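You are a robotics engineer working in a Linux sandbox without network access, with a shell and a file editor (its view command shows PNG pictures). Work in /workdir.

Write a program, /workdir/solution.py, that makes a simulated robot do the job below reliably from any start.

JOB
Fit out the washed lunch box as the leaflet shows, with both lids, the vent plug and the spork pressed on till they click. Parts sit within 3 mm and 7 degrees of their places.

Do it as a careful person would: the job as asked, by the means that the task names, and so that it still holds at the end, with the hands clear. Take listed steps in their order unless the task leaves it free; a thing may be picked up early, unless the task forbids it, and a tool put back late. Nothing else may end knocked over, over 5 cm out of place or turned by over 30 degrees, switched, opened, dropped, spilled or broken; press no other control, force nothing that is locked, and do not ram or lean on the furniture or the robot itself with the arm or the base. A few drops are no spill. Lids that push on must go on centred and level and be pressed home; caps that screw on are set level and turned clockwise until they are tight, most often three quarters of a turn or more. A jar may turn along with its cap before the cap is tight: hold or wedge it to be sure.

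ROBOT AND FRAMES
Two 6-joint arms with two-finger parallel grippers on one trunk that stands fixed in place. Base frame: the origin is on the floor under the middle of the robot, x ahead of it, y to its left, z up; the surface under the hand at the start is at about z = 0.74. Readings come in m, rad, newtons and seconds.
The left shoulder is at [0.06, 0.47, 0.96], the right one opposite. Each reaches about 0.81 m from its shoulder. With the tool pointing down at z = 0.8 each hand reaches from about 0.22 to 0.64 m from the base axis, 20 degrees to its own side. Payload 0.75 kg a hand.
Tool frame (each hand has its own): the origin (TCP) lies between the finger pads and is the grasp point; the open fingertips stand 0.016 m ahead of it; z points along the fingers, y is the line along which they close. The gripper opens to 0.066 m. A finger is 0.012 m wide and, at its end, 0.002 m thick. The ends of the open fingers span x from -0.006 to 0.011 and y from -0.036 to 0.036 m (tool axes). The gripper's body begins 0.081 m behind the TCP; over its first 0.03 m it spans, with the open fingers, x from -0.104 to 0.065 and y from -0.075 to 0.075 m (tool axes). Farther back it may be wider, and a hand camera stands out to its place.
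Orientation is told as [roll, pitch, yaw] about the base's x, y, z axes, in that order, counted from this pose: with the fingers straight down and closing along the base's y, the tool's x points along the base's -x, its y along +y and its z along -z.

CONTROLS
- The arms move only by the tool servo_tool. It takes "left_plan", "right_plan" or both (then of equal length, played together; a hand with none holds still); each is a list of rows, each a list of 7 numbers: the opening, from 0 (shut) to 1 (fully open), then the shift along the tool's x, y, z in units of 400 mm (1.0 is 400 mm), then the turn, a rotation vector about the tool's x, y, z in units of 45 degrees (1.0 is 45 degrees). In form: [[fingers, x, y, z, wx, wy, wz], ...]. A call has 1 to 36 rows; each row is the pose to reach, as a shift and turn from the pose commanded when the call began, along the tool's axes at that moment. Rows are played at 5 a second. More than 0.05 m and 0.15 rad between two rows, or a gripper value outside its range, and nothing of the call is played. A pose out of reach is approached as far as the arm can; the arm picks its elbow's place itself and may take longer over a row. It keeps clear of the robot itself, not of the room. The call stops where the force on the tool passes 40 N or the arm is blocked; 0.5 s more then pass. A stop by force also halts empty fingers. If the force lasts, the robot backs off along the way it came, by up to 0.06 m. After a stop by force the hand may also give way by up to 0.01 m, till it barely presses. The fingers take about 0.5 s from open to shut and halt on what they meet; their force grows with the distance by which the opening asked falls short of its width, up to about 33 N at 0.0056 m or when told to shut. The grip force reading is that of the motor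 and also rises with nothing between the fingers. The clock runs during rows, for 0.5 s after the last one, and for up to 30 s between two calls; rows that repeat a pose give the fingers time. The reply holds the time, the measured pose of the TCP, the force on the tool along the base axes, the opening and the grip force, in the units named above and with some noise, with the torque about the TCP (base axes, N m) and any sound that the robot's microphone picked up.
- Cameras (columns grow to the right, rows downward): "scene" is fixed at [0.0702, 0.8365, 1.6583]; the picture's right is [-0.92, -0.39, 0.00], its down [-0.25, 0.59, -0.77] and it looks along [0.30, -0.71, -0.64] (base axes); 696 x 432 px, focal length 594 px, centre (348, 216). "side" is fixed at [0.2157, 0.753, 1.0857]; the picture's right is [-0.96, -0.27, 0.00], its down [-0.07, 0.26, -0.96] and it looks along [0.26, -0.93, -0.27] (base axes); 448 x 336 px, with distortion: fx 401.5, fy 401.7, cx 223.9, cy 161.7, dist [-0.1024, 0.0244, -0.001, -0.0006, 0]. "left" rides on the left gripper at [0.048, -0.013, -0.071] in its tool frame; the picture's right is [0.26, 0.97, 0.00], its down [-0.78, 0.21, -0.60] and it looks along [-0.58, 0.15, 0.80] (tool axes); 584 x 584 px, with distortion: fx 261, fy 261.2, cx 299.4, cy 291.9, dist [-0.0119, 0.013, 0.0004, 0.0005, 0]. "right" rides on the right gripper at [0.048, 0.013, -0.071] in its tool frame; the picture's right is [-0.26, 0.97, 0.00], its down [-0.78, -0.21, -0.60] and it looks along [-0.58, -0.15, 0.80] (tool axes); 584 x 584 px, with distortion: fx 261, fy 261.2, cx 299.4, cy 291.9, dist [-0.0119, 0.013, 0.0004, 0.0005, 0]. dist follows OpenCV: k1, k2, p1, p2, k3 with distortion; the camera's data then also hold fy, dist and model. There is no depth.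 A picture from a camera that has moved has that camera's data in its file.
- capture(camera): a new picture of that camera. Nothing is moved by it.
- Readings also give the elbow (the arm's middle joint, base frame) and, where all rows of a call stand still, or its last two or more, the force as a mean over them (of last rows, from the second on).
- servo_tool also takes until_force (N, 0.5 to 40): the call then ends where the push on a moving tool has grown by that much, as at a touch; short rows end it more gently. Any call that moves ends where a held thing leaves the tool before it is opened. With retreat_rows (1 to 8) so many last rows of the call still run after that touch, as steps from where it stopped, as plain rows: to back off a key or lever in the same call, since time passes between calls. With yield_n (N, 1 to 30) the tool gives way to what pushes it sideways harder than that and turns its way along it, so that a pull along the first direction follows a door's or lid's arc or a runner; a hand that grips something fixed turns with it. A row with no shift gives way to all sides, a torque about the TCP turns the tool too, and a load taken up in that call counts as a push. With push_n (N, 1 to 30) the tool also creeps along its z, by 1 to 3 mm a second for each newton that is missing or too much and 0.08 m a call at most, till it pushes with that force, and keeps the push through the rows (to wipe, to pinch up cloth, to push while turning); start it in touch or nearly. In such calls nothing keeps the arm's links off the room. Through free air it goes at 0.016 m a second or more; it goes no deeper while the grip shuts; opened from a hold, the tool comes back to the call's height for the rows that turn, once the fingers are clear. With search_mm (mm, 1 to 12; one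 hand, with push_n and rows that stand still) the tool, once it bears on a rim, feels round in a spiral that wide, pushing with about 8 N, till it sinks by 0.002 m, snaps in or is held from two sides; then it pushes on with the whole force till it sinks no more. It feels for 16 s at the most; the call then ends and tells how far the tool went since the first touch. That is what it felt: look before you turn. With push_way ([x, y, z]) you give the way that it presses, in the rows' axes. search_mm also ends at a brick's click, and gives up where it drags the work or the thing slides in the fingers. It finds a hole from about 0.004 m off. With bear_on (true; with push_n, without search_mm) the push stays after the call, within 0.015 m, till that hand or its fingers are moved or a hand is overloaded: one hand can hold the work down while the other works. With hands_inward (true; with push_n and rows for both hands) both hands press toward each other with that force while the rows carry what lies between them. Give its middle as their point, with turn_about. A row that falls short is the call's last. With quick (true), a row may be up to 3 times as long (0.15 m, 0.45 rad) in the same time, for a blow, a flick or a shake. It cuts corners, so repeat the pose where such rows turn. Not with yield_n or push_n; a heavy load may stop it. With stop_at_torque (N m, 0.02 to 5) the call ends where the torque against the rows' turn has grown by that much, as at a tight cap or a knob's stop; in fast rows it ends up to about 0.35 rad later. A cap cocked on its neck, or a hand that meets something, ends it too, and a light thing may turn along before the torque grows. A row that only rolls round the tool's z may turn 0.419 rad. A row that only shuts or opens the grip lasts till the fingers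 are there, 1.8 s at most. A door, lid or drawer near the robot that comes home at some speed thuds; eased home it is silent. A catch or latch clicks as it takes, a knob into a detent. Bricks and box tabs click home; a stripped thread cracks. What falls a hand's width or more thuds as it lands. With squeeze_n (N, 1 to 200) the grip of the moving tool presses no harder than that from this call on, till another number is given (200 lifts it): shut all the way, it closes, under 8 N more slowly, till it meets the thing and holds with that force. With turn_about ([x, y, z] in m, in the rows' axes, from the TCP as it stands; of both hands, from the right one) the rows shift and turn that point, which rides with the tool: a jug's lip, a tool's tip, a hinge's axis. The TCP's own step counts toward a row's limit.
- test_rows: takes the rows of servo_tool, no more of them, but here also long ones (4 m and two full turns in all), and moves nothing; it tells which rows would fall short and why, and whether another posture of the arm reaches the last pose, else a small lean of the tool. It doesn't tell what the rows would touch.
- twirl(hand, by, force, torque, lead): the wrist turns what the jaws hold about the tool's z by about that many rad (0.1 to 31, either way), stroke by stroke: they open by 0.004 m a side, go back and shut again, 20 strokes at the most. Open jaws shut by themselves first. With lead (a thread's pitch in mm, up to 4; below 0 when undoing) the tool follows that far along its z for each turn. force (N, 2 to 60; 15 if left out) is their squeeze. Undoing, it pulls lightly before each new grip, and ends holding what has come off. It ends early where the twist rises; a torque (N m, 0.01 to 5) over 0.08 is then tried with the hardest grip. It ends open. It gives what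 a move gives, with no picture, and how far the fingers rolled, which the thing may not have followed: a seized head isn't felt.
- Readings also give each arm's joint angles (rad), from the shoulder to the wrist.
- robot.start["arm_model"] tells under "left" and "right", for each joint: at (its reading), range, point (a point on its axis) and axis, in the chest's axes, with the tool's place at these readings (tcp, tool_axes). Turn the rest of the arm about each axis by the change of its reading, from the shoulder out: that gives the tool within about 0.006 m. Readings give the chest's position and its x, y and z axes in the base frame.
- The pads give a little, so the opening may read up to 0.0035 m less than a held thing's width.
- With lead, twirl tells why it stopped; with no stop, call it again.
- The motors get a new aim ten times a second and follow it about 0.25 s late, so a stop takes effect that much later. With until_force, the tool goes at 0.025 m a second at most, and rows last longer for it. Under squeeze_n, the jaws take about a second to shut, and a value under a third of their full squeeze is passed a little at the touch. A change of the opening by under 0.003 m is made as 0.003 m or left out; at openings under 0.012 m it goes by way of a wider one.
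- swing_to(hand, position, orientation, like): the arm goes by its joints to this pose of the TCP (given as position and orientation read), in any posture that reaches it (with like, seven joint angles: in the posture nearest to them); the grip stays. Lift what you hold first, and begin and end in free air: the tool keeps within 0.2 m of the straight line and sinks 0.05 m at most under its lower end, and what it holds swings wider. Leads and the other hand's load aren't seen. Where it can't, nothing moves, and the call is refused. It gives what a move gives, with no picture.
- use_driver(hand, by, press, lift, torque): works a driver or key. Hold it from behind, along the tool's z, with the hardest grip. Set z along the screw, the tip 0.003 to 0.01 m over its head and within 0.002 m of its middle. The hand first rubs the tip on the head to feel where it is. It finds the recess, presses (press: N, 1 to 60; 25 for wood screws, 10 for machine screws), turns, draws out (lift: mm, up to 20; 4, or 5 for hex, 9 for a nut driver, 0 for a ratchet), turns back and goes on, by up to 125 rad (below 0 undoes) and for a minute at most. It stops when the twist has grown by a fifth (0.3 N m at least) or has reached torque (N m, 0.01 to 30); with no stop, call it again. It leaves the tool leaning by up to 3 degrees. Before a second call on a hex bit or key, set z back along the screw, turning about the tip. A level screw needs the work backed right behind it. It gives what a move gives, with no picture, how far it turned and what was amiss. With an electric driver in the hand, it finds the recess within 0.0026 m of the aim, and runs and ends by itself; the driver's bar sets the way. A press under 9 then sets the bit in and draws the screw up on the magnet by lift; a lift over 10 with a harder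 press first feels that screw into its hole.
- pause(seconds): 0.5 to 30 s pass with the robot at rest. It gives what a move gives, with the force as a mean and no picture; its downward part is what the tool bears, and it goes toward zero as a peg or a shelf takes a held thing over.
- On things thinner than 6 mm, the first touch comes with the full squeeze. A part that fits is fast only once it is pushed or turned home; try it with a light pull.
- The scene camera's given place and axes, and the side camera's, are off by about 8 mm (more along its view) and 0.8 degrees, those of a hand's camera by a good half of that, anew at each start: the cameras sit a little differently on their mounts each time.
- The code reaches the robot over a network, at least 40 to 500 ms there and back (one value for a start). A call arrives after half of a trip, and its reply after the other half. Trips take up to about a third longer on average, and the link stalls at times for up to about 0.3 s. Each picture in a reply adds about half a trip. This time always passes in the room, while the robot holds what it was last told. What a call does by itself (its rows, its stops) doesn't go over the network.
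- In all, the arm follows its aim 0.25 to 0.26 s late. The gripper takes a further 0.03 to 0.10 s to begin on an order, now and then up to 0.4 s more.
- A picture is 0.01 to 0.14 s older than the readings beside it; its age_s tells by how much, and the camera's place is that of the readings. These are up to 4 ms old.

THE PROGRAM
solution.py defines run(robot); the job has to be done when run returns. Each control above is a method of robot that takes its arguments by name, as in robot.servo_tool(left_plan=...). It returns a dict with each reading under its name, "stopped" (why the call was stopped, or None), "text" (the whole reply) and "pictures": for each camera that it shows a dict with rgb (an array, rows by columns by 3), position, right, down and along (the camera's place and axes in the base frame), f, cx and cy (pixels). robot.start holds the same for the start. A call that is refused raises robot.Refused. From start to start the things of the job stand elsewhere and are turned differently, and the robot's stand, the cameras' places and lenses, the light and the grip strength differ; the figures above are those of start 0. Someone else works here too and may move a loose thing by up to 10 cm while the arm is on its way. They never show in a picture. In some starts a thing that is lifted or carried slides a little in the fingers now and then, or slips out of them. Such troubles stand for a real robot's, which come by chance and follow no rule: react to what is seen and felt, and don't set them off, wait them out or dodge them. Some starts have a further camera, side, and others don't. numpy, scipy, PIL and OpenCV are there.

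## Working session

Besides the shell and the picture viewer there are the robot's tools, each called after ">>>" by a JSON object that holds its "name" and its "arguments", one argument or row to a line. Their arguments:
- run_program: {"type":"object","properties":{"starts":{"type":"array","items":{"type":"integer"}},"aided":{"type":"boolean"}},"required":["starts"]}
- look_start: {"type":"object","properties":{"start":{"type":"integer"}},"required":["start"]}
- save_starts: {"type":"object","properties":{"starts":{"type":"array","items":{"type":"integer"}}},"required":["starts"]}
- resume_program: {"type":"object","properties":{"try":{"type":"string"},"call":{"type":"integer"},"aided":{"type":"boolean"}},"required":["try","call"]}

Start 0 reads:
time: 0.0
left_position: [0.2687, 0.1064, 1.0714]
left_orientation: [0.014, 0.009, -0.003]
left_wrist_force: [0.4, 0.6, -0.1]
left_moment: [-0.01, 0.03, 0.02]
left_width: 0.066
left_gripper_force: 0.1
left_joint angles: [1.049, 0.223, 0.0, 1.243, 0.002, 1.693, 1.045]
left_elbow: [0.1219, 0.3621, 1.239]
right_position: [0.3108, -0.1678, 1.051]
right_orientation: [-0.011, 0.009, 0.004]
right_wrist_force: [0.5, 0.1, 0.1]
right_moment: [-0.01, 0.0, 0.02]
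right_width: 0.066
right_gripper_force: 0.1
right_joint angles: [0.878, 0.122, 0.0, 1.449, 0.002, 1.587, 0.873]
right_elbow: [0.1211, -0.3971, 1.2509]
chest position: [0.0001, -0.0003, 0.96]
chest axes: [[1.0, 0.0004, 0.0], [-0.0004, 1.0, 0.0], [0.0, 0.0, 1.0]]
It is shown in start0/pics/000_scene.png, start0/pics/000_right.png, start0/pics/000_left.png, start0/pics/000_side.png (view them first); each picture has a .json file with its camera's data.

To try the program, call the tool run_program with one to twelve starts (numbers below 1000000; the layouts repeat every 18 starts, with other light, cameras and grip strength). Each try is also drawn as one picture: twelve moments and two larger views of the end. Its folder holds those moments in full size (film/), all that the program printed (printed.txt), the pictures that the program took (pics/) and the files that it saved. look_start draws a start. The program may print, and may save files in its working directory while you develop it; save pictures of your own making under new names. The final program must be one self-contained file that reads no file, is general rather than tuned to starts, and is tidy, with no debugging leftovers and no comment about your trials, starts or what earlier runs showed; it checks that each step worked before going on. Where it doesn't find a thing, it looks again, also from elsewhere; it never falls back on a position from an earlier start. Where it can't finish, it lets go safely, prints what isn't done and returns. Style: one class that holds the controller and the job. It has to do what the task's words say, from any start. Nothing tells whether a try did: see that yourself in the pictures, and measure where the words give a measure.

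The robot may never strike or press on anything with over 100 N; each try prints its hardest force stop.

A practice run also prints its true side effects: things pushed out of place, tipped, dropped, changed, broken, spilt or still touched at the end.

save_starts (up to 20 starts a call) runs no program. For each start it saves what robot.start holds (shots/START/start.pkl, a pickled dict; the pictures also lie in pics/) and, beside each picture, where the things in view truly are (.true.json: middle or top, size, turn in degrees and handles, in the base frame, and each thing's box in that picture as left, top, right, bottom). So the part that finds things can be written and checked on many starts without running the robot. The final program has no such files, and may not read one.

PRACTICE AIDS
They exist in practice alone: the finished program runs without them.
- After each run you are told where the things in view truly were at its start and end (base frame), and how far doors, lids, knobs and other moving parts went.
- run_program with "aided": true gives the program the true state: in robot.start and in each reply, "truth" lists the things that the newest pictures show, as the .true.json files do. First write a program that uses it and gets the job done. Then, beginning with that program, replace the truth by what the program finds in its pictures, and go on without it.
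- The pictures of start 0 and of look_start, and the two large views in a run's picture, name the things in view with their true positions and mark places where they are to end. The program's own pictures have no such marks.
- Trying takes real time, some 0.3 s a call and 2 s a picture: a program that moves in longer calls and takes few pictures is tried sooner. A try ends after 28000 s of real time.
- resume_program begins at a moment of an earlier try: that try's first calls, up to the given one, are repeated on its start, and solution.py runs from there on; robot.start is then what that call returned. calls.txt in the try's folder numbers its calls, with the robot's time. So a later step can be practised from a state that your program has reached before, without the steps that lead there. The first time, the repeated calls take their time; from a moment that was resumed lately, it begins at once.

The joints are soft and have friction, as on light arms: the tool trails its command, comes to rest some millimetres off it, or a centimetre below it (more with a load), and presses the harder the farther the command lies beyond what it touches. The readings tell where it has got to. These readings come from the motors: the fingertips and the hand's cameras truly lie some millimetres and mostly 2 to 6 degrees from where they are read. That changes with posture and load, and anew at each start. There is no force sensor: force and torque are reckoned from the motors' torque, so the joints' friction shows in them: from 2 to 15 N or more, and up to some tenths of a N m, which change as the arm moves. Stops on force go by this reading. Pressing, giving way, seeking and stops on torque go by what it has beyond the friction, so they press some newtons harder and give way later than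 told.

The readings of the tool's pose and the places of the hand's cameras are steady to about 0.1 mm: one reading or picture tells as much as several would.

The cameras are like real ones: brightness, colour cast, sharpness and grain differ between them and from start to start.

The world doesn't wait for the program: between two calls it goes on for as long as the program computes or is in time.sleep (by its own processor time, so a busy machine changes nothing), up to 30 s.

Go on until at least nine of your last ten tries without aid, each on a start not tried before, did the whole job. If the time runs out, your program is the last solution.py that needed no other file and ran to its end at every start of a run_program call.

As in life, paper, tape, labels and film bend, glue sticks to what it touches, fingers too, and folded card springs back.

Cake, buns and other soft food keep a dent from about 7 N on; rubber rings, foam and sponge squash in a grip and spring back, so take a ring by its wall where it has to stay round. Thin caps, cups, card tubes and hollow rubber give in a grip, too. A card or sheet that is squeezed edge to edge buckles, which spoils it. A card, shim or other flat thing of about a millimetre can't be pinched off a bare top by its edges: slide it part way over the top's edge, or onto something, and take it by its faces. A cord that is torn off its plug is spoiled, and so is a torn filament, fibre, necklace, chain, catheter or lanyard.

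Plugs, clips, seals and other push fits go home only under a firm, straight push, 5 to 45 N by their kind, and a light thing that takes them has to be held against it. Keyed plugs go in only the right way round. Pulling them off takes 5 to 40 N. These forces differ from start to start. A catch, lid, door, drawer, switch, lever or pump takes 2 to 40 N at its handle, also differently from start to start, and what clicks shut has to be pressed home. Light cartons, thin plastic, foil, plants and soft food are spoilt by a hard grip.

```bash
cd /workdir; ls -laR . | head -50; cat start0/pics/*.json; nproc; free -g; python3 -c "import cv2, scipy, numpy; print(cv2.__version__, scipy.__version__, numpy.__version__)"; pip list 2>/dev/null
```

```text
.:
total 16
drwxr-xr-x  4 agent agent 4096 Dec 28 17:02 .
drwxr-xr-x 22 root  root  4096 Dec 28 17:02 ..
drwxr-xr-x  2 agent agent 4096 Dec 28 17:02 pics
drwxr-xr-x  3 agent agent 4096 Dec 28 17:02 start0

./pics:
total 8
drwxr-xr-x 2 agent agent 4096 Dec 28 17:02 .
drwxr-xr-x 4 agent agent 4096 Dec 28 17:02 ..

./start0:
total 12
drwxr-xr-x 3 agent agent 4096 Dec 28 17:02 .
drwxr-xr-x 4 agent agent 4096 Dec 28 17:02 ..
drwxr-xr-x 2 agent agent 4096 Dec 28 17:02 pics

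./start0/pics:
total 1468
drwxr-xr-x 2 agent agent   4096 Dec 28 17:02 .
drwxr-xr-x 3 agent agent   4096 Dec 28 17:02 ..
-rw-r--r-- 1 agent agent    274 Jan  1  1970 000_left.json
-rw-r--r-- 1 agent agent 399792 Jan  1  1970 000_left.png
-rw-r--r-- 1 agent agent    277 Jan  1  1970 000_right.json
-rw-r--r-- 1 agent agent 491911 Jan  1  1970 000_right.png
-rw-r--r-- 1 agent agent    198 Jan  1  1970 000_scene.json
-rw-r--r-- 1 agent agent 348660 Jan  1  1970 000_scene.png
-rw-r--r-- 1 agent agent    276 Jan  1  1970 000_side.json
-rw-r--r-- 1 agent agent 228010 Jan  1  1970 000_side.png
{"position": [0.2205, 0.0931, 1.1422], "right": [-0.2517, 0.9677, 0.0159], "down": [0.7815, 0.1935, 0.5931], "along": [0.5708, 0.1617, -0.805], "f": 261.0, "cx": 299.4, "cy": 291.9, "fy": 261.2, "dist": [-0.0119, 0.013, 0.0004, 0.0005, 0], "model": "radial", "age_s": 0.104}{"position": [0.2641, -0.1551, 1.122], "right": [0.2537, 0.9672, -0.0124], "down": [0.7817, -0.1976, 0.5916], "along": [0.5697, -0.1598, -0.8062], "f": 261.0, "cx": 299.4, "cy": 291.9, "fy": 261.2, "dist": [-0.0119, 0.013, 0.0004, 0.0005, 0], "model": "radial", "age_s": 0.094}{"position": [0.0702, 0.8365, 1.6583], "right": [-0.9219, -0.3874, 0.0], "down": [-0.2467, 0.5871, -0.771], "along": [0.2987, -0.7108, -0.6368], "f": 593.5, "cx": 348.0, "cy": 216.0, "age_s": 0.104}{"position": [0.2157, 0.753, 1.0857], "right": [-0.963, -0.2693, 0.0], "down": [-0.0731, 0.2614, -0.9625], "along": [0.2592, -0.9269, -0.2715], "f": 401.5, "cx": 223.9, "cy": 161.7, "fy": 401.7, "dist": [-0.1024, 0.0244, -0.001, -0.0006, 0], "model": "radial", "age_s": 0.109}2
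               total        used        free      shared  buff/cache   available
Mem:               3           0           3           0           0           3
Swap:              0           0           0
4.12.0 1.16.1 2.3.5
```

View /workdir/start0/pics/000_scene.png

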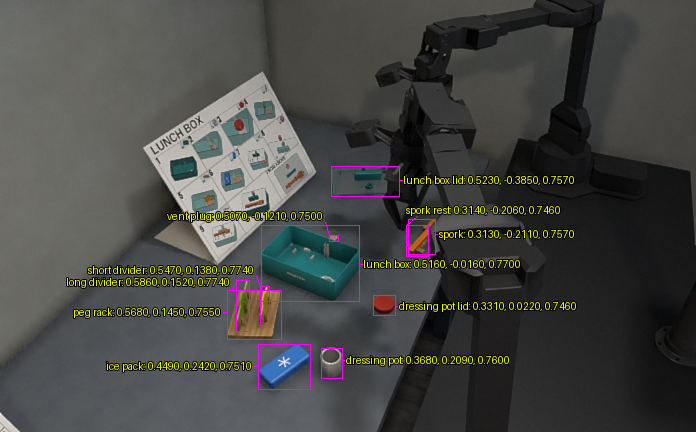

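View /workdir/start0/pics/000_right.png

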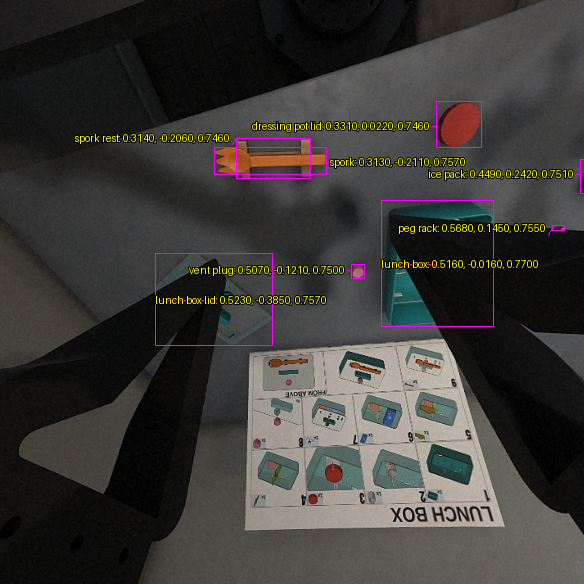

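View /workdir/start0/pics/000_left.png

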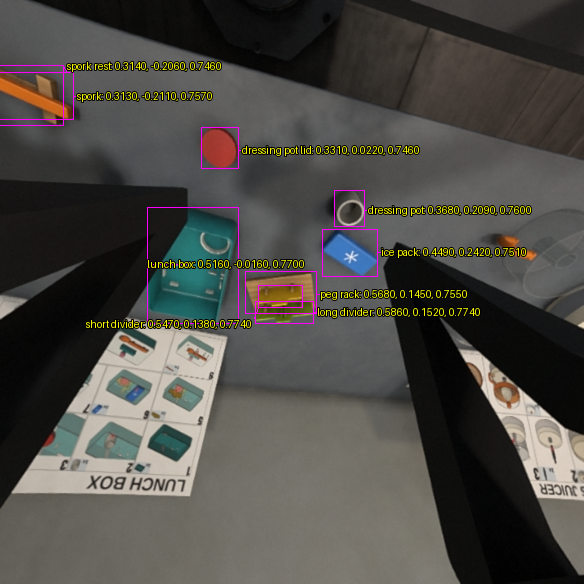

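View /workdir/start0/pics/000_side.png

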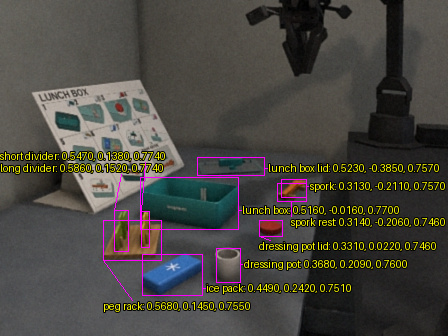

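>>> {"name": "save_starts", "arguments": {
  "starts": [0,1,2,3,4,5,6,7,8,9,10,11,12,13,14,15,16,17]
}}

```text
shots/0: start.pkl, pics/000_scene.true.json, pics/000_right.true.json, pics/000_left.true.json, pics/000_side.true.json
shots/1: start.pkl, pics/000_scene.true.json, pics/000_right.true.json, pics/000_left.true.json, pics/000_side.true.json
shots/2: start.pkl, pics/000_scene.true.json, pics/000_right.true.json, pics/000_left.true.json, pics/000_side.true.json
shots/3: start.pkl, pics/000_scene.true.json, pics/000_right.true.json, pics/000_left.true.json, pics/000_side.true.json
shots/4: start.pkl, pics/000_scene.true.json, pics/000_right.true.json, pics/000_left.true.json, pics/000_side.true.json
shots/5: start.pkl, pics/000_scene.true.json, pics/000_right.true.json, pics/000_left.true.json, pics/000_side.true.json
shots/6: start.pkl, pics/000_scene.true.json, pics/000_right.true.json, pics/000_left.true.json, pics/000_side.true.json
shots/7: start.pkl, pics/000_scene.true.json, pics/000_right.true.json, pics/000_left.true.json, pics/000_side.true.json
shots/8: start.pkl, pics/000_scene.true.json, pics/000_right.true.json, pics/000_left.true.json, pics/000_side.true.json
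shots/9: start.pkl, pics/000_scene.true.json, pics/000_right.true.json, pics/000_left.true.json, pics/000_side.true.json
shots/10: start.pkl, pics/000_scene.true.json, pics/000_right.true.json, pics/000_left.true.json, pics/000_side.true.json
shots/11: start.pkl, pics/000_scene.true.json, pics/000_right.true.json, pics/000_left.true.json, pics/000_side.true.json
shots/12: start.pkl, pics/000_scene.true.json, pics/000_right.true.json, pics/000_left.true.json, pics/000_side.true.json
shots/13: start.pkl, pics/000_scene.true.json, pics/000_right.true.json, pics/000_left.true.json, pics/000_side.true.json
shots/14: start.pkl, pics/000_scene.true.json, pics/000_right.true.json, pics/000_left.true.json, pics/000_side.true.json
shots/15: start.pkl, pics/000_scene.true.json, pics/000_right.true.json, pics/000_left.true.json, pics/000_side.true.json
shots/16: start.pkl, pics/000_scene.true.json, pics/000_right.true.json, pics/000_left.true.json, pics/000_side.true.json
shots/17: start.pkl, pics/000_scene.true.json, pics/000_right.true.json, pics/000_left.true.json, pics/000_side.true.json
```

```bash
cd /workdir; ls -R shots/0; cat shots/0/pics/000_scene.true.json; echo; python3 -c "
import pickle
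s=pickle.load(open('shots/0/start.pkl','rb'))
for k,v in s.items():
    if k=='pictures':
        for c,p in v.items():
            print(c,{a:(b.shape if a=='rgb' else b) for a,b in p.items()})
    else: print(k,':',v)
"
```

```text
shots/0:
pics
start.pkl

shots/0/pics:
000_left.json
000_left.png
000_left.true.json
000_right.json
000_right.png
000_right.true.json
000_scene.json
000_scene.png
000_scene.true.json
000_side.json
000_side.png
000_side.true.json
{"time_s": 0.0, "things": [{"name": "lunch box", "centre": [0.516, -0.016, 0.77], "size": [0.186, 0.118, 0.06], "yaw": 173.0, "tilt": 0, "foot_top_z": [0.74, 0.8], "box": [261, 225, 359, 301]}, {"name": "dressing pot", "centre": [0.368, 0.209, 0.76], "size": [0.038, 0.038, 0.04], "yaw": 2.0, "tilt": 0, "foot_top_z": [0.74, 0.78], "box": [321, 348, 342, 378]}, {"name": "long divider", "centre": [0.586, 0.152, 0.774], "size": [0.111, 0.009, 0.048], "yaw": -70.0, "tilt": 0, "foot_top_z": [0.75, 0.798], "box": [236, 280, 249, 331]}, {"name": "short divider", "centre": [0.547, 0.138, 0.774], "size": [0.079, 0.003, 0.048], "yaw": -70.0, "tilt": 0, "foot_top_z": [0.75, 0.798], "box": [260, 286, 269, 325]}, {"name": "ice pack", "centre": [0.449, 0.242, 0.751], "size": [0.042, 0.094, 0.022], "yaw": -24.0, "tilt": 0, "foot_top_z": [0.74, 0.762], "box": [258, 344, 310, 389]}, {"name": "dressing pot lid", "centre": [0.331, 0.022, 0.746], "size": [0.045, 0.045, 0.012], "yaw": 104.0, "tilt": 0, "foot_top_z": [0.74, 0.752], "box": [373, 295, 395, 315]}, {"name": "lunch box lid", "centre": [0.523, -0.385, 0.757], "size": [0.19, 0.122, 0.034], "yaw": 26.0, "tilt": 0, "foot_top_z": [0.74, 0.774], "box": [331, 166, 399, 196]}, {"name": "vent plug", "centre": [0.507, -0.121, 0.75], "size": [0.02, 0.02, 0.02], "yaw": -131.0, "tilt": 0,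 "foot_top_z": [0.74, 0.76], "box": [329, 235, 338, 241]}, {"name": "spork", "centre": [0.313, -0.211, 0.757], "size": [0.14, 0.032, 0.011], "yaw": -102.0, "tilt": 0, "foot_top_z": [0.752, 0.763], "box": [408, 219, 435, 254]}, {"name": "spork rest", "centre": [0.314, -0.206, 0.746], "size": [0.092, 0.044, 0.012], "yaw": -102.0, "tilt": 0, "foot_top_z": [0.74, 0.752], "box": [406, 225, 428, 256]}, {"name": "peg rack", "centre": [0.568, 0.145, 0.755], "size": [0.124, 0.09, 0.03], "yaw": -70.0, "tilt": 0, "foot_top_z": [0.74, 0.77], "box": [227, 290, 281, 339]}]}
stopped : None
text : time: 0.0
left_position: [0.2687, 0.1064, 1.0714]
left_orientation: [0.014, 0.009, -0.003]
left_wrist_force: [0.4, 0.6, -0.1]
left_moment: [-0.01, 0.03, 0.02]
left_width: 0.066
left_gripper_force: 0.1
left_joint angles: [1.049, 0.223, 0.0, 1.243, 0.002, 1.693, 1.045]
left_elbow: [0.1219, 0.3621, 1.239]
right_position: [0.3108, -0.1678, 1.051]
right_orientation: [-0.011, 0.009, 0.004]
right_wrist_force: [0.5, 0.1, 0.1]
right_moment: [-0.01, 0.0, 0.02]
right_width: 0.066
right_gripper_force: 0.1
right_joint angles: [0.878, 0.122, 0.0, 1.449, 0.002, 1.587, 0.873]
right_elbow: [0.1211, -0.3971, 1.2509]
chest position: [0.0001, -0.0003, 0.96]
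chest axes: [[1.0, 0.0004, 0.0], [-0.0004, 1.0, 0.0], [0.0, 0.0, 1.0]]
time : 0.0
left_position : [0.2687, 0.1064, 1.0714]
left_orientation : [0.014, 0.009, -0.003]
left_wrist_force : [0.4, 0.6, -0.1]
left_moment : [-0.01, 0.03, 0.02]
left_width : 0.066
left_gripper_force : 0.1
left_joint angles : [1.049, 0.223, 0.0, 1.243, 0.002, 1.693, 1.045]
left_elbow : [0.1219, 0.3621, 1.239]
right_position : [0.3108, -0.1678, 1.051]
right_orientation : [-0.011, 0.009, 0.004]
right_wrist_force : [0.5, 0.1, 0.1]
right_moment : [-0.01, 0.0, 0.02]
right_width : 0.066
right_gripper_force : 0.1
right_joint angles : [0.878, 0.122, 0.0, 1.449, 0.002, 1.587, 0.873]
right_elbow : [0.1211, -0.3971, 1.2509]
chest position : [0.0001, -0.0003, 0.96]
chest axes : [[1.0, 0.0004, 0.0], [-0.0004, 1.0, 0.0], [0.0, 0.0, 1.0]]
scene {'position': array([0.0702, 0.8365, 1.6583]), 'right': array([-0.9219, -0.3874,  0.    ]), 'down': array([-0.2467,  0.5871, -0.771 ]), 'along': array([ 0.2987, -0.7108, -0.6368]), 'f': 593.5, 'cx': 348.0, 'cy': 216.0, 'age_s': 0.104, 'rgb': (432, 696, 3)}
right {'position': array([ 0.2641, -0.1551,  1.122 ]), 'right': array([ 0.2537,  0.9672, -0.0124]), 'down': array([ 0.7817, -0.1976,  0.5916]), 'along': array([ 0.5697, -0.1598, -0.8062]), 'f': 261.0, 'cx': 299.4, 'cy': 291.9, 'fy': 261.2, 'dist': array([-0.0119,  0.013 ,  0.0004,  0.0005,  0.    ]), 'model': 'radial', 'age_s': 0.094, 'rgb': (584, 584, 3)}
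left {'position': array([0.2205, 0.0931, 1.1422]), 'right': array([-0.2517,  0.9677,  0.0159]), 'down': array([0.7815, 0.1935, 0.5931]), 'along': array([ 0.5708,  0.1617, -0.805 ]), 'f': 261.0, 'cx': 299.4, 'cy': 291.9, 'fy': 261.2, 'dist': array([-0.0119,  0.013 ,  0.0004,  0.0005,  0.    ]), 'model': 'radial', 'age_s': 0.104, 'rgb': (584, 584, 3)}
side {'position': array([0.2157, 0.753 , 1.0857]), 'right': array([-0.963 , -0.2693,  0.    ]), 'down': array([-0.0731,  0.2614, -0.9625]), 'along': array([ 0.2592, -0.9269, -0.2715]), 'f': 401.5, 'cx': 223.9, 'cy': 161.7, 'fy': 401.7, 'dist': array([-0.1024,  0.0244, -0.001 , -0.0006,  0.    ]), 'model': 'radial', 'age_s': 0.109, 'rgb': (336, 448, 3)}
arm_model : {'left': {'at': [1.04947, 0.22305, 0.0, 1.24233, 0.00105, 1.69314, 1.04563], 'range': [[-3.05433, 3.05433], [-1.81514, 1.22173], [0.0, 0.0], [0.03491, 3.10669], [-3.05433, 3.05433], [-1.8326, 2.19911], [-3.05433, 3.05433]], 'point': [[0.06, 0.47, -0.048], [0.06, 0.47, 0.0], [0.06, 0.47, 0.0], [0.122, 0.3621, 0.2794], [0.221, 0.1897, 0.3005], [0.2706, 0.1034, 0.311], [0.2696, 0.1049, 0.2063]], 'axis': [[0.0, 0.0, -1.0], [0.8671, 0.4981, 0.0], [0.0, 0.0, 0.0], [0.8671, 0.4981, 0.0], [-0.4953, 0.8623, -0.1053], [0.8672, 0.498, -0.001], [0.0093, -0.0141, 0.9999]], 'slides': [False, False, False, False, False, False, False], 'tcp': [0.2688, 0.1062, 0.1113], 'tool_axes': [[-1.0, 0.0031, 0.0085], [0.0032, 0.9999, 0.0141], [-0.0085, 0.0141, -0.9999]]}, 'right': {'at': [0.8772, 0.12147, 0.0, 1.44915, 0.00105, 1.58563, 0.87301], 'range': [[-3.05433, 3.05433], [-1.81514, 1.22173], [0.0, 0.0], [0.03491, 3.10669], [-3.05433, 3.05433], [-1.8326, 2.19911], [-3.05433, 3.05433]], 'point': [[0.06, -0.47, -0.0481], [0.06, -0.47, 0.0], [0.06, -0.47, 0.0], [0.121, -0.3966, 0.2906], [0.2489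, -0.2428, 0.2906], [0.3128, -0.1659, 0.2906], [0.3118, -0.167, 0.1859]], 'axis': [[0.0, 0.0, 1.0], [-0.769, 0.6393, 0.0], [0.0, 0.0, 0.0], [-0.769, 0.6393, 0.0], [0.6393, 0.769, 0.0001], [-0.769, 0.6393, 0.001], [-0.0102, -0.0108, -0.9999]], 'slides': [False, False, False, False, False, False, False], 'tcp': [0.3109, -0.168, 0.0909], 'tool_axes': [[-1.0, -0.0034, 0.0095], [-0.0035, 0.9999, -0.0107], [-0.0094, -0.0108, -0.9999]]}}
```

```bash
cd /workdir; mkdir -p tools view; cat > tools/lay.py <<'E'
import json,glob,pickle,sys
import numpy as np
for s in range(18):
    T={}
    for f in glob.glob(f'shots/{s}/pics/*.true.json'):
        for t in json.load(open(f))['things']: T[t['name']]=t
    st=pickle.load(open(f'shots/{s}/start.pkl','rb'))
    print('START',s,list(st['pictures']),st['left_position'],st['right_position'],st['chest position'],st['pictures']['scene']['position'], st['pictures']['scene']['rgb'].shape, st['pictures']['left']['rgb'].shape, st['pictures']['left']['f'])
    for n,t in sorted(T.items()):
        print('   %-18s'%n,t['centre'],t['size'],t['yaw'],t['tilt'],t['foot_top_z'],{k:v for k,v in t.items() if k not in('name','centre','size','yaw','tilt','foot_top_z','box')} or '')
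E
python3 tools/lay.py
```

```text
START 0 ['scene', 'right', 'left', 'side'] [0.2687, 0.1064, 1.0714] [0.3108, -0.1678, 1.051] [0.0001, -0.0003, 0.96] [0.0702 0.8365 1.6583] (432, 696, 3) (584, 584, 3) 261.0
   dressing pot       [0.368, 0.209, 0.76] [0.038, 0.038, 0.04] 2.0 0 [0.74, 0.78] 
   dressing pot lid   [0.331, 0.022, 0.746] [0.045, 0.045, 0.012] 104.0 0 [0.74, 0.752] 
   ice pack           [0.449, 0.242, 0.751] [0.042, 0.094, 0.022] -24.0 0 [0.74, 0.762] 
   long divider       [0.586, 0.152, 0.774] [0.111, 0.009, 0.048] -70.0 0 [0.75, 0.798] 
   lunch box          [0.516, -0.016, 0.77] [0.186, 0.118, 0.06] 173.0 0 [0.74, 0.8] 
   lunch box lid      [0.523, -0.385, 0.757] [0.19, 0.122, 0.034] 26.0 0 [0.74, 0.774] 
   peg rack           [0.568, 0.145, 0.755] [0.124, 0.09, 0.03] -70.0 0 [0.74, 0.77] 
   short divider      [0.547, 0.138, 0.774] [0.079, 0.003, 0.048] -70.0 0 [0.75, 0.798] 
   spork              [0.313, -0.211, 0.757] [0.14, 0.032, 0.011] -102.0 0 [0.752, 0.763] 
   spork rest         [0.314, -0.206, 0.746] [0.092, 0.044, 0.012] -102.0 0 [0.74, 0.752] 
   vent plug          [0.507, -0.121, 0.75] [0.02, 0.02, 0.02] -131.0 0 [0.74, 0.76] 
START 1 ['scene', 'right', 'left', 'side'] [0.3507, 0.019, 0.9594] [0.4181, -0.3303, 1.0118] [0.0001, -0.0002, 0.9601] [0.6717 0.6353 1.3871] (432, 696, 3) (584, 584, 3) 261.0
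   dressing pot       [0.363, -0.132, 0.76] [0.038, 0.038, 0.04] -135.0 0 [0.74, 0.78] 
   dressing pot lid   [0.527, 0.257, 0.746] [0.045, 0.045, 0.012] 102.0 0 [0.74, 0.752] 
   ice pack           [0.355, -0.043, 0.751] [0.042, 0.094, 0.022] 121.0 0 [0.74, 0.762] 
   leaflet            [0.764, -0.143, 0.873] [0.42, 0.193, 0.265] -88.0 0 [0.74, 1.005] 
   long divider       [0.57, 0.095, 0.774] [0.111, 0.009, 0.048] -105.0 0 [0.75, 0.798] 
   lunch box          [0.531, -0.097, 0.77] [0.186, 0.118, 0.06] -76.0 0 [0.74, 0.8] 
   lunch box lid      [0.518, -0.295, 0.757] [0.19, 0.122, 0.034] -6.0 0 [0.74, 0.774] 
   peg rack           [0.551, 0.1, 0.755] [0.124, 0.09, 0.03] -105.0 0 [0.74, 0.77] 
   short divider      [0.53, 0.105, 0.774] [0.079, 0.003, 0.048] -105.0 0 [0.75, 0.798] 
   spork              [0.344, -0.299, 0.757] [0.14, 0.032, 0.011] -59.0 0 [0.752, 0.763] 
   spork rest         [0.341, -0.295, 0.746] [0.092, 0.044, 0.012] -59.0 0 [0.74, 0.752] 
   vent plug          [0.454, 0.041, 0.75] [0.02, 0.02, 0.02] -40.0 0 [0.74, 0.76] 
START 2 ['scene', 'right', 'left', 'side'] [0.2808, 0.0667, 1.0603] [0.3457, -0.2344, 1.0934] [-0.0, -0.0001, 0.96] [0.2532 0.4068 1.5876] (432, 696, 3) (584, 584, 3) 261.0
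   dressing pot       [0.376, -0.021, 0.76] [0.038, 0.038, 0.04] -137.0 0 [0.74, 0.78] 
   dressing pot lid   [0.398, -0.104, 0.746] [0.045, 0.045, 0.012] -46.0 0 [0.74, 0.752] 
   ice pack           [0.574, 0.25, 0.751] [0.042, 0.094, 0.022] -72.0 0 [0.74, 0.762] 
   long divider       [0.631, 0.086, 0.774] [0.111, 0.009, 0.048] -87.0 0 [0.75, 0.798] 
   lunch box          [0.607, -0.106, 0.77] [0.186, 0.118, 0.06] -121.0 0 [0.74, 0.8] 
   lunch box lid      [0.582, -0.369, 0.757] [0.19, 0.122, 0.034] -178.0 0 [0.74, 0.774] 
   short divider      [0.59, 0.084, 0.774] [0.079, 0.003, 0.048] -87.0 0 [0.75, 0.798] 
   spork              [0.427, -0.27, 0.757] [0.14, 0.032, 0.011] -71.0 0 [0.752, 0.763] 
   spork rest         [0.425, -0.265, 0.746] [0.092, 0.044, 0.012] -71.0 0 [0.74, 0.752] 
   vent plug          [0.406, 0.086, 0.75] [0.02, 0.02, 0.02] 156.0 0 [0.74, 0.76] 
START 3 ['scene', 'right', 'left', 'side'] [0.2755, 0.0841, 1.0653] [0.3242, -0.1376, 1.0209] [0.0, 0.0, 0.9599] [0.3008 1.008  1.7301] (432, 696, 3) (584, 584, 3) 261.0
   dressing pot       [0.373, 0.369, 0.76] [0.038, 0.038, 0.04] -39.0 0 [0.74, 0.78] 
   dressing pot lid   [0.605, 0.077, 0.746] [0.045, 0.045, 0.012] -67.0 0 [0.74, 0.752] 
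   ice pack           [0.33, 0.14, 0.751] [0.042, 0.094, 0.022] 114.0 0 [0.74, 0.762] 
   long divider       [0.552, 0.197, 0.774] [0.111, 0.009, 0.048] -103.0 0 [0.75, 0.798] 
   lunch box          [0.454, -0.036, 0.77] [0.186, 0.118, 0.06] -108.0 0 [0.74, 0.8] 
   lunch box lid      [0.557, -0.306, 0.757] [0.19, 0.122, 0.034] -60.0 0 [0.74, 0.774] 
   peg rack           [0.533, 0.201, 0.755] [0.124, 0.09, 0.03] -103.0 0 [0.74, 0.77] 
   short divider      [0.512, 0.206, 0.774] [0.079, 0.003, 0.048] -103.0 0 [0.75, 0.798] 
   spork              [0.319, -0.212, 0.757] [0.14, 0.032, 0.011] -106.0 0 [0.752, 0.763] 
   spork rest         [0.32, -0.207, 0.746] [0.092, 0.044, 0.012] -106.0 0 [0.74, 0.752] 
   vent plug          [0.621, -0.026, 0.75] [0.02, 0.02, 0.02] 4.0 0 [0.74, 0.76] 
START 4 ['scene', 'right', 'left', 'side'] [0.3443, 0.0739, 0.9937] [0.4381, -0.26, 1.0009] [-0.0002, -0.0001, 0.96] [0.1708 0.9326 1.7511] (432, 696, 3) (584, 584, 3) 261.0
   dressing pot       [0.452, 0.288, 0.76] [0.038, 0.038, 0.04] -3.0 0 [0.74, 0.78] 
   dressing pot lid   [0.359, 0.153, 0.746] [0.045, 0.045, 0.012] 75.0 0 [0.74, 0.752] 
   ice pack           [0.316, 0.262, 0.751] [0.042, 0.094, 0.022] 156.0 0 [0.74, 0.762] 
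   long divider       [0.556, 0.185, 0.774] [0.111, 0.009, 0.048] -83.0 0 [0.75, 0.798] 
   lunch box          [0.463, -0.058, 0.77] [0.186, 0.118, 0.06] -36.0 0 [0.74, 0.8] 
   lunch box lid      [0.644, -0.345, 0.757] [0.19, 0.122, 0.034] 79.0 0 [0.74, 0.774] 
   peg rack           [0.537, 0.183, 0.755] [0.124, 0.09, 0.03] -83.0 0 [0.74, 0.77] 
   short divider      [0.516, 0.18, 0.774] [0.079, 0.003, 0.048] -83.0 0 [0.75, 0.798] 
   spork              [0.43, -0.305, 0.757] [0.14, 0.032, 0.011] -65.0 0 [0.752, 0.763] 
   spork rest         [0.428, -0.3, 0.746] [0.092, 0.044, 0.012] -65.0 0 [0.74, 0.752] 
   vent plug          [0.293, -0.068, 0.75] [0.02, 0.02, 0.02] -57.0 0 [0.74, 0.76] 
START 5 ['scene', 'right', 'left', 'side'] [0.3736, 0.1846, 0.9935] [0.3266, -0.1334, 1.0449] [-0.0, -0.0001, 0.9602] [0.7423 0.5364 1.5388] (432, 696, 3) (584, 584, 3) 261.0
   dressing pot       [0.424, 0.132, 0.76] [0.038, 0.038, 0.04] 146.0 0 [0.74, 0.78] 
   dressing pot lid   [0.355, -0.103, 0.746] [0.045, 0.045, 0.012] 53.0 0 [0.74, 0.752] 
   ice pack           [0.521, 0.329, 0.751] [0.042, 0.094, 0.022] -55.0 0 [0.74, 0.762] 
   juice jug          [0.37, 0.556, 0.774] [0.189, 0.135, 0.068] -90.0 0 [0.74, 0.808] 
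   leaflet            [0.728, -0.001, 0.873] [0.42, 0.193, 0.265] -96.0 0 [0.74, 1.005] 
   long divider       [0.531, 0.154, 0.774] [0.111, 0.009, 0.048] -89.0 0 [0.75, 0.798] 
   lunch box          [0.506, -0.043, 0.77] [0.186, 0.118, 0.06] -94.0 0 [0.74, 0.8] 
   lunch box lid      [0.503, -0.267, 0.757] [0.19, 0.122, 0.034] -102.0 0 [0.74, 0.774] 
   peg rack           [0.512, 0.154, 0.755] [0.124, 0.09, 0.03] -89.0 0 [0.74, 0.77] 
   short divider      [0.49, 0.154, 0.774] [0.079, 0.003, 0.048] -89.0 0 [0.75, 0.798] 
   spork              [0.363, -0.227, 0.757] [0.14, 0.032, 0.011] -72.0 0 [0.752, 0.763] 
   spork rest         [0.361, -0.222, 0.746] [0.092, 0.044, 0.012] -72.0 0 [0.74, 0.752] 
   vent plug          [0.406, 0.023, 0.75] [0.02, 0.02, 0.02] -69.0 0 [0.74, 0.76] 
START 6 ['scene', 'right', 'left', 'side'] [0.3516, 0.0202, 1.004] [0.3753, -0.2395, 1.0638] [0.0001, -0.0001, 0.9601] [0.7181 0.4942 1.4413] (432, 696, 3) (584, 584, 3) 261.0
   dressing pot       [0.378, -0.136, 0.76] [0.038, 0.038, 0.04] -16.0 0 [0.74, 0.78] 
   dressing pot lid   [0.34, 0.125, 0.746] [0.045, 0.045, 0.012] 79.0 0 [0.74, 0.752] 
   ice pack           [0.499, 0.191, 0.751] [0.042, 0.094, 0.022] -76.0 0 [0.74, 0.762] 
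   long divider       [0.471, 0.063, 0.774] [0.111, 0.009, 0.048] -77.0 0 [0.75, 0.798] 
   lunch box          [0.543, -0.138, 0.77] [0.186, 0.118, 0.06] -93.0 0 [0.74, 0.8] 
   lunch box lid      [0.503, -0.37, 0.757] [0.19, 0.122, 0.034] -64.0 0 [0.74, 0.774] 
   peg rack           [0.452, 0.058, 0.755] [0.124, 0.09, 0.03] -77.0 0 [0.74, 0.77] 
   short divider      [0.431, 0.054, 0.774] [0.079, 0.003, 0.048] -77.0 0 [0.75, 0.798] 
   spork              [0.364, -0.382, 0.757] [0.14, 0.032, 0.011] -94.0 0 [0.752, 0.763] 
   spork rest         [0.364, -0.377, 0.746] [0.092, 0.044, 0.012] -94.0 0 [0.74, 0.752] 
   vent plug          [0.278, -0.292, 0.75] [0.02, 0.02, 0.02] -103.0 0 [0.74, 0.76] 
START 7 ['scene', 'right', 'left', 'side'] [0.3471, 0.0613, 1.0236] [0.3582, -0.2145, 1.0422] [-0.0, 0.0001, 0.9599] [0.7075 0.5013 1.6142] (432, 696, 3) (584, 584, 3) 261.0
   dressing pot       [0.414, 0.33, 0.76] [0.038, 0.038, 0.04] -147.0 0 [0.74, 0.78] 
   dressing pot lid   [0.605, 0.001, 0.746] [0.045, 0.045, 0.012] -23.0 0 [0.74, 0.752] 
   ice pack           [0.383, 0.158, 0.751] [0.042, 0.094, 0.022] -148.0 0 [0.74, 0.762] 
   long divider       [0.622, 0.126, 0.774] [0.111, 0.009, 0.048] -82.0 0 [0.75, 0.798] 
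   lunch box          [0.449, -0.064, 0.77] [0.186, 0.118, 0.06] -154.0 0 [0.74, 0.8] 
   lunch box lid      [0.537, -0.305, 0.757] [0.19, 0.122, 0.034] -38.0 0 [0.74, 0.774] 
   peg rack           [0.603, 0.124, 0.755] [0.124, 0.09, 0.03] -82.0 0 [0.74, 0.77] 
   short divider      [0.582, 0.121, 0.774] [0.079, 0.003, 0.048] -82.0 0 [0.75, 0.798] 
   spork              [0.343, -0.31, 0.757] [0.14, 0.032, 0.011] -95.0 0 [0.752, 0.763] 
   spork rest         [0.343, -0.305, 0.746] [0.092, 0.044, 0.012] -95.0 0 [0.74, 0.752] 
   vent plug          [0.401, 0.074, 0.75] [0.02, 0.02, 0.02] -95.0 0 [0.74, 0.76] 
START 8 ['scene', 'right', 'left', 'side'] [0.4038, 0.1006, 0.9611] [0.3577, -0.2154, 1.0297] [-0.0001, -0.0, 0.9602] [0.4691 0.9823 1.5292] (432, 696, 3) (584, 584, 3) 261.0
   dressing pot       [0.547, 0.231, 0.76] [0.038, 0.038, 0.04] -55.0 0 [0.74, 0.78] 
   dressing pot lid   [0.356, -0.1, 0.746] [0.045, 0.045, 0.012] -95.0 0 [0.74, 0.752] 
   ice pack           [0.36, 0.187, 0.751] [0.042, 0.094, 0.022] 155.0 0 [0.74, 0.762] 
   leaflet            [0.797, -0.041, 0.873] [0.42, 0.193, 0.265] -95.0 0 [0.74, 1.005] 
   long divider       [0.627, 0.089, 0.774] [0.111, 0.009, 0.048] -101.0 0 [0.75, 0.798] 
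   lunch box          [0.497, -0.088, 0.77] [0.186, 0.118, 0.06] -91.0 0 [0.74, 0.8] 
   lunch box lid      [0.568, -0.355, 0.757] [0.19, 0.122, 0.034] 84.0 0 [0.74, 0.774] 
   peg rack           [0.608, 0.093, 0.755] [0.124, 0.09, 0.03] -101.0 0 [0.74, 0.77] 
   short divider      [0.586, 0.097, 0.774] [0.079, 0.003, 0.048] -101.0 0 [0.75, 0.798] 
   spork              [0.333, -0.221, 0.757] [0.14, 0.032, 0.011] -104.0 0 [0.752, 0.763] 
   spork rest         [0.334, -0.216, 0.746] [0.092, 0.044, 0.012] -104.0 0 [0.74, 0.752] 
   vent plug          [0.386, 0.026, 0.75] [0.02, 0.02, 0.02] -163.0 0 [0.74, 0.76] 
START 9 ['scene', 'right', 'left', 'side'] [0.3379, 0.0998, 0.9941] [0.3466, -0.2329, 1.0773] [-0.0, 0.0, 0.9601] [0.1195 0.9836 1.6056] (432, 696, 3) (584, 584, 3) 261.0
   dressing pot       [0.287, 0.053, 0.76] [0.038, 0.038, 0.04] -167.0 0 [0.74, 0.78] 
   dressing pot lid   [0.438, 0.069, 0.746] [0.045, 0.045, 0.012] 35.0 0 [0.74, 0.752] 
   ice pack           [0.437, 0.318, 0.751] [0.042, 0.094, 0.022] 79.0 0 [0.74, 0.762] 
   long divider       [0.561, 0.163, 0.774] [0.111, 0.009, 0.048] -100.0 0 [0.75, 0.798] 
   lunch box          [0.534, -0.117, 0.77] [0.186, 0.118, 0.06] 108.0 0 [0.74, 0.8] 
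   lunch box lid      [0.505, -0.392, 0.757] [0.19, 0.122, 0.034] -172.0 0 [0.74, 0.774] 
   peg rack           [0.543, 0.166, 0.755] [0.124, 0.09, 0.03] -100.0 0 [0.74, 0.77] 
   short divider      [0.521, 0.17, 0.774] [0.079, 0.003, 0.048] -100.0 0 [0.75, 0.798] 
   spork              [0.342, -0.241, 0.757] [0.14, 0.032, 0.011] -93.0 0 [0.752, 0.763] 
   spork rest         [0.342, -0.236, 0.746] [0.092, 0.044, 0.012] -93.0 0 [0.74, 0.752] 
   vent plug          [0.348, 0.009, 0.75] [0.02, 0.02, 0.02] -65.0 0 [0.74, 0.76] 
START 10 ['scene', 'right', 'left', 'side'] [0.3418, 0.0862, 0.9958] [0.388, -0.2414, 0.9876] [0.0001, -0.0001, 0.96] [0.285  0.6977 1.396 ] (432, 696, 3) (584, 584, 3) 261.0
   dressing pot       [0.318, 0.125, 0.76] [0.038, 0.038, 0.04] 62.0 0 [0.74, 0.78] 
   dressing pot lid   [0.329, 0.021, 0.746] [0.045, 0.045, 0.012] -21.0 0 [0.74, 0.752] 
   ice pack           [0.428, 0.322, 0.751] [0.042, 0.094, 0.022] 163.0 0 [0.74, 0.762] 
   long divider       [0.577, 0.12, 0.774] [0.111, 0.009, 0.048] -104.0 0 [0.75, 0.798] 
   lunch box          [0.509, -0.091, 0.77] [0.186, 0.118, 0.06] -179.0 0 [0.74, 0.8] 
   lunch box lid      [0.481, -0.3, 0.757] [0.19, 0.122, 0.034] -88.0 0 [0.74, 0.774] 
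   peg rack           [0.559, 0.124, 0.755] [0.124, 0.09, 0.03] -104.0 0 [0.74, 0.77] 
   short divider      [0.537, 0.129, 0.774] [0.079, 0.003, 0.048] -104.0 0 [0.75, 0.798] 
   spork              [0.326, -0.249, 0.757] [0.14, 0.032, 0.011] -78.0 0 [0.752, 0.763] 
   spork rest         [0.325, -0.244, 0.746] [0.092, 0.044, 0.012] -78.0 0 [0.74, 0.752] 
   vent plug          [0.36, -0.051, 0.75] [0.02, 0.02, 0.02] -153.0 0 [0.74, 0.76] 
START 11 ['scene', 'right', 'left', 'side'] [0.2801, 0.07, 1.0822] [0.3717, -0.189, 1.0125] [-0.0001, 0.0, 0.9601] [-0.1832 -0.4918  1.39  ] (432, 696, 3) (584, 584, 3) 261.0
   dressing pot       [0.332, -0.114, 0.76] [0.038, 0.038, 0.04] 94.0 0 [0.74, 0.78] 
   dressing pot lid   [0.303, -0.017, 0.746] [0.045, 0.045, 0.012] 175.0 0 [0.74, 0.752] 
   ice pack           [0.469, 0.274, 0.751] [0.042, 0.094, 0.022] 145.0 0 [0.74, 0.762] 
   long divider       [0.587, 0.125, 0.774] [0.111, 0.009, 0.048] -93.0 0 [0.75, 0.798] 
   lunch box          [0.454, -0.072, 0.77] [0.186, 0.118, 0.06] -85.0 0 [0.74, 0.8] 
   lunch box lid      [0.519, -0.356, 0.757] [0.19, 0.122, 0.034] 103.0 0 [0.74, 0.774] 
   short divider      [0.546, 0.127, 0.774] [0.079, 0.003, 0.048] -93.0 0 [0.75, 0.798] 
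   spork              [0.351, -0.24, 0.757] [0.14, 0.032, 0.011] -94.0 0 [0.752, 0.763] 
   spork rest         [0.352, -0.235, 0.746] [0.092, 0.044, 0.012] -94.0 0 [0.74, 0.752] 
   vent plug          [0.485, -0.201, 0.75] [0.02, 0.02, 0.02] -23.0 0 [0.74, 0.76] 
START 12 ['scene', 'right', 'left', 'side'] [0.3496, 0.0372, 0.9608] [0.3501, -0.2272, 1.0237] [0.0, 0.0, 0.96] [0.2629 0.6606 1.3873] (432, 696, 3) (584, 584, 3) 261.0
   dressing pot       [0.558, 0.024, 0.76] [0.038, 0.038, 0.04] 113.0 0 [0.74, 0.78] 
   dressing pot lid   [0.336, 0.211, 0.746] [0.045, 0.045, 0.012] -113.0 0 [0.74, 0.752] 
   ice pack           [0.475, 0.194, 0.751] [0.042, 0.094, 0.022] -23.0 0 [0.74, 0.762] 
   leaflet            [0.785, -0.013, 0.873] [0.42, 0.193, 0.265] -99.0 0 [0.74, 1.005] 
   long divider       [0.456, 0.06, 0.774] [0.111, 0.009, 0.048] -90.0 0 [0.75, 0.798] 
   lunch box          [0.422, -0.107, 0.77] [0.186, 0.118, 0.06] 175.0 0 [0.74, 0.8] 
   lunch box lid      [0.627, -0.385, 0.757] [0.19, 0.122, 0.034] 146.0 0 [0.74, 0.774] 
   peg rack           [0.437, 0.06, 0.755] [0.124, 0.09, 0.03] -90.0 0 [0.74, 0.77] 
   short divider      [0.415, 0.059, 0.774] [0.079, 0.003, 0.048] -90.0 0 [0.75, 0.798] 
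   spork              [0.414, -0.262, 0.757] [0.14, 0.032, 0.011] -67.0 0 [0.752, 0.763] 
   spork rest         [0.412, -0.257, 0.746] [0.092, 0.044, 0.012] -67.0 0 [0.74, 0.752] 
   vent plug          [0.308, -0.269, 0.75] [0.02, 0.02, 0.02] -108.0 0 [0.74, 0.76] 
START 13 ['scene', 'right', 'left', 'side'] [0.3459, 0.066, 0.9947] [0.3004, -0.1864, 1.0793] [0.0001, 0.0001, 0.9597] [0.7732 0.6071 1.8914] (432, 696, 3) (584, 584, 3) 261.0
   dressing pot       [0.307, -0.156, 0.76] [0.038, 0.038, 0.04] 178.0 0 [0.74, 0.78] 
   dressing pot lid   [0.606, 0.048, 0.746] [0.045, 0.045, 0.012] -38.0 0 [0.74, 0.752] 
   ice pack           [0.364, -0.024, 0.751] [0.042, 0.094, 0.022] -110.0 0 [0.74, 0.762] 
   long divider       [0.451, 0.134, 0.774] [0.111, 0.009, 0.048] -71.0 0 [0.75, 0.798] 
   lunch box          [0.527, -0.129, 0.77] [0.186, 0.118, 0.06] -85.0 0 [0.74, 0.8] 
   lunch box lid      [0.638, -0.382, 0.757] [0.19, 0.122, 0.034] 9.0 0 [0.74, 0.774] 
   peg rack           [0.433, 0.128, 0.755] [0.124, 0.09, 0.03] -71.0 0 [0.74, 0.77] 
   short divider      [0.412, 0.12, 0.774] [0.079, 0.003, 0.048] -71.0 0 [0.75, 0.798] 
   spork              [0.408, -0.198, 0.757] [0.14, 0.032, 0.011] -93.0 0 [0.752, 0.763] 
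   spork rest         [0.408, -0.193, 0.746] [0.092, 0.044, 0.012] -93.0 0 [0.74, 0.752] 
   vent plug          [0.339, -0.102, 0.75] [0.02, 0.02, 0.02] -150.0 0 [0.74, 0.76] 
START 14 ['scene', 'right', 'left', 'side'] [0.3368, 0.1066, 1.0415] [0.381, -0.2912, 1.0918] [0.0001, 0.0001, 0.96] [0.8232 0.5607 1.4338] (432, 696, 3) (584, 584, 3) 261.0
   dressing pot       [0.478, 0.089, 0.76] [0.038, 0.038, 0.04] 50.0 0 [0.74, 0.78] 
   dressing pot lid   [0.439, 0.275, 0.746] [0.045, 0.045, 0.012] -173.0 0 [0.74, 0.752] 
   ice pack           [0.401, 0.184, 0.751] [0.042, 0.094, 0.022] -96.0 0 [0.74, 0.762] 
   long divider       [0.605, 0.164, 0.774] [0.111, 0.009, 0.048] -79.0 0 [0.75, 0.798] 
   lunch box          [0.462, -0.1, 0.77] [0.186, 0.118, 0.06] -16.0 0 [0.74, 0.8] 
   lunch box lid      [0.544, -0.324, 0.757] [0.19, 0.122, 0.034] 38.0 0 [0.74, 0.774] 
   peg rack           [0.587, 0.16, 0.755] [0.124, 0.09, 0.03] -79.0 0 [0.74, 0.77] 
   short divider      [0.565, 0.156, 0.774] [0.079, 0.003, 0.048] -79.0 0 [0.75, 0.798] 
   spork              [0.378, -0.29, 0.757] [0.14, 0.032, 0.011] -107.0 0 [0.752, 0.763] 
   spork rest         [0.379, -0.285, 0.746] [0.092, 0.044, 0.012] -107.0 0 [0.74, 0.752] 
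   vent plug          [0.343, -0.406, 0.75] [0.02, 0.02, 0.02] -113.0 0 [0.74, 0.76] 
START 15 ['scene', 'right', 'left', 'side'] [0.2811, 0.0662, 1.0512] [0.3371, -0.2474, 1.0773] [0.0001, 0.0, 0.96] [-0.2719 -0.4914  1.3533] (432, 696, 3) (584, 584, 3) 261.0
   dressing pot       [0.335, 0.324, 0.76] [0.038, 0.038, 0.04] 24.0 0 [0.74, 0.78] 
   dressing pot lid   [0.39, 0.14, 0.746] [0.045, 0.045, 0.012] -150.0 0 [0.74, 0.752] 
   ice pack           [0.297, 0.123, 0.751] [0.042, 0.094, 0.022] 9.0 0 [0.74, 0.762] 
   long divider       [0.545, 0.168, 0.774] [0.111, 0.009, 0.048] -65.0 0 [0.75, 0.798] 
   lunch box          [0.409, -0.071, 0.77] [0.186, 0.118, 0.06] 153.0 0 [0.74, 0.8] 
   lunch box lid      [0.475, -0.352, 0.757] [0.19, 0.122, 0.034] 96.0 0 [0.74, 0.774] 
   peg rack           [0.527, 0.16, 0.755] [0.124, 0.09, 0.03] -65.0 0 [0.74, 0.77] 
   short divider      [0.507, 0.151, 0.774] [0.079, 0.003, 0.048] -65.0 0 [0.75, 0.798] 
   spork              [0.299, -0.267, 0.757] [0.14, 0.032, 0.011] -92.0 0 [0.752, 0.763] 
   spork rest         [0.299, -0.262, 0.746] [0.092, 0.044, 0.012] -92.0 0 [0.74, 0.752] 
   vent plug          [0.611, -0.097, 0.75] [0.02, 0.02, 0.02] -93.0 0 [0.74, 0.76] 
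START 16 ['scene', 'right', 'left', 'side'] [0.2665, 0.1108, 1.0756] [0.3068, -0.1747, 1.0784] [-0.0001, 0.0, 0.9598] [0.5269 0.5238 1.6411] (432, 696, 3) (584, 584, 3) 261.0
   dressing pot       [0.407, 0.131, 0.76] [0.038, 0.038, 0.04] 169.0 0 [0.74, 0.78] 
   dressing pot lid   [0.365, 0.016, 0.746] [0.045, 0.045, 0.012] -19.0 0 [0.74, 0.752] 
   ice pack           [0.497, 0.307, 0.751] [0.042, 0.094, 0.022] 86.0 0 [0.74, 0.762] 
   long divider       [0.576, 0.122, 0.774] [0.111, 0.009, 0.048] -92.0 0 [0.75, 0.798] 
   lunch box          [0.534, -0.066, 0.77] [0.186, 0.118, 0.06] 154.0 0 [0.74, 0.8] 
   lunch box lid      [0.628, -0.361, 0.757] [0.19, 0.122, 0.034] -172.0 0 [0.74, 0.774] 
   peg rack           [0.557, 0.123, 0.755] [0.124, 0.09, 0.03] -92.0 0 [0.74, 0.77] 
   short divider      [0.535, 0.124, 0.774] [0.079, 0.003, 0.048] -92.0 0 [0.75, 0.798] 
   spork              [0.337, -0.176, 0.757] [0.14, 0.032, 0.011] -104.0 0 [0.752, 0.763] 
   spork rest         [0.338, -0.171, 0.746] [0.092, 0.044, 0.012] -104.0 0 [0.74, 0.752] 
   vent plug          [0.561, -0.208, 0.75] [0.02, 0.02, 0.02] -180.0 0 [0.74, 0.76] 
START 17 ['scene', 'right', 'left', 'side'] [0.3382, 0.1007, 1.0272] [0.3858, -0.245, 1.0496] [-0.0001, 0.0001, 0.9601] [0.1741 1.2216 1.927 ] (432, 696, 3) (584, 584, 3) 261.0
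   dressing pot       [0.554, 0.025, 0.76] [0.038, 0.038, 0.04] -167.0 0 [0.74, 0.78] 
   dressing pot lid   [0.397, 0.025, 0.746] [0.045, 0.045, 0.012] 94.0 0 [0.74, 0.752] 
   ice pack           [0.418, 0.218, 0.751] [0.042, 0.094, 0.022] 13.0 0 [0.74, 0.762] 
   long divider       [0.558, 0.138, 0.774] [0.111, 0.009, 0.048] -104.0 0 [0.75, 0.798] 
   lunch box          [0.55, -0.173, 0.77] [0.186, 0.118, 0.06] 3.0 0 [0.74, 0.8] 
   lunch box lid      [0.636, -0.424, 0.757] [0.19, 0.122, 0.034] 27.0 0 [0.74, 0.774] 
   peg rack           [0.539, 0.143, 0.755] [0.124, 0.09, 0.03] -104.0 0 [0.74, 0.77] 
   short divider      [0.518, 0.148, 0.774] [0.079, 0.003, 0.048] -104.0 0 [0.75, 0.798] 
   spork              [0.356, -0.246, 0.757] [0.14, 0.032, 0.011] -83.0 0 [0.752, 0.763] 
   spork rest         [0.356, -0.242, 0.746] [0.092, 0.044, 0.012] -83.0 0 [0.74, 0.752] 
   vent plug          [0.432, -0.037, 0.75] [0.02, 0.02, 0.02] -34.0 0 [0.74, 0.76] 
```

```bash
cd /workdir; cat > tools/mont.py <<'E'
import sys,cv2,numpy as np
def mont(files,out,cols,scale=1.0,labels=None):
    ims=[cv2.imread(f) if isinstance(f,str) else f for f in files]
    ims=[cv2.resize(i,None,fx=scale,fy=scale,interpolation=cv2.INTER_CUBIC if scale>1 else cv2.INTER_AREA) if scale!=1 else i for i in ims]
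    h=max(i.shape[0] for i in ims);w=max(i.shape[1] for i in ims)
    rows=(len(ims)+cols-1)//cols
    M=np.zeros((rows*h,cols*w,3),np.uint8)
    for k,i in enumerate(ims):
        r,c=divmod(k,cols);M[r*h:r*h+i.shape[0],c*w:c*w+i.shape[1]]=i
        if labels: cv2.putText(M,str(labels[k]),(c*w+4,r*h+18),0,0.6,(0,255,255),2)
    cv2.imwrite(out,M)
if __name__=='__main__':
    fs=sys.argv[4:]
    mont(fs,sys.argv[1],int(sys.argv[2]),float(sys.argv[3]),[ '/'.join(f.split('/')[-3::2])[:-4] for f in fs])
E
python3 tools/mont.py view/scenes0.png 3 1 shots/{0,1,2,3,4,5,6,7,8}/pics/000_scene.png
python3 tools/mont.py view/scenes1.png 3 1 shots/{9,10,11,12,13,14,15,16,17}/pics/000_scene.png
python3 - <<'E'
import cv2
i=cv2.imread('/workdir/shots/0/pics/000_right.png')[330:540,235:515]
i=cv2.rotate(i,cv2.ROTATE_180)
cv2.imwrite('/workdir/view/leaf0.png',cv2.resize(i,None,fx=5,fy=5,interpolation=cv2.INTER_CUBIC))
E
```

```text
(no output)
```

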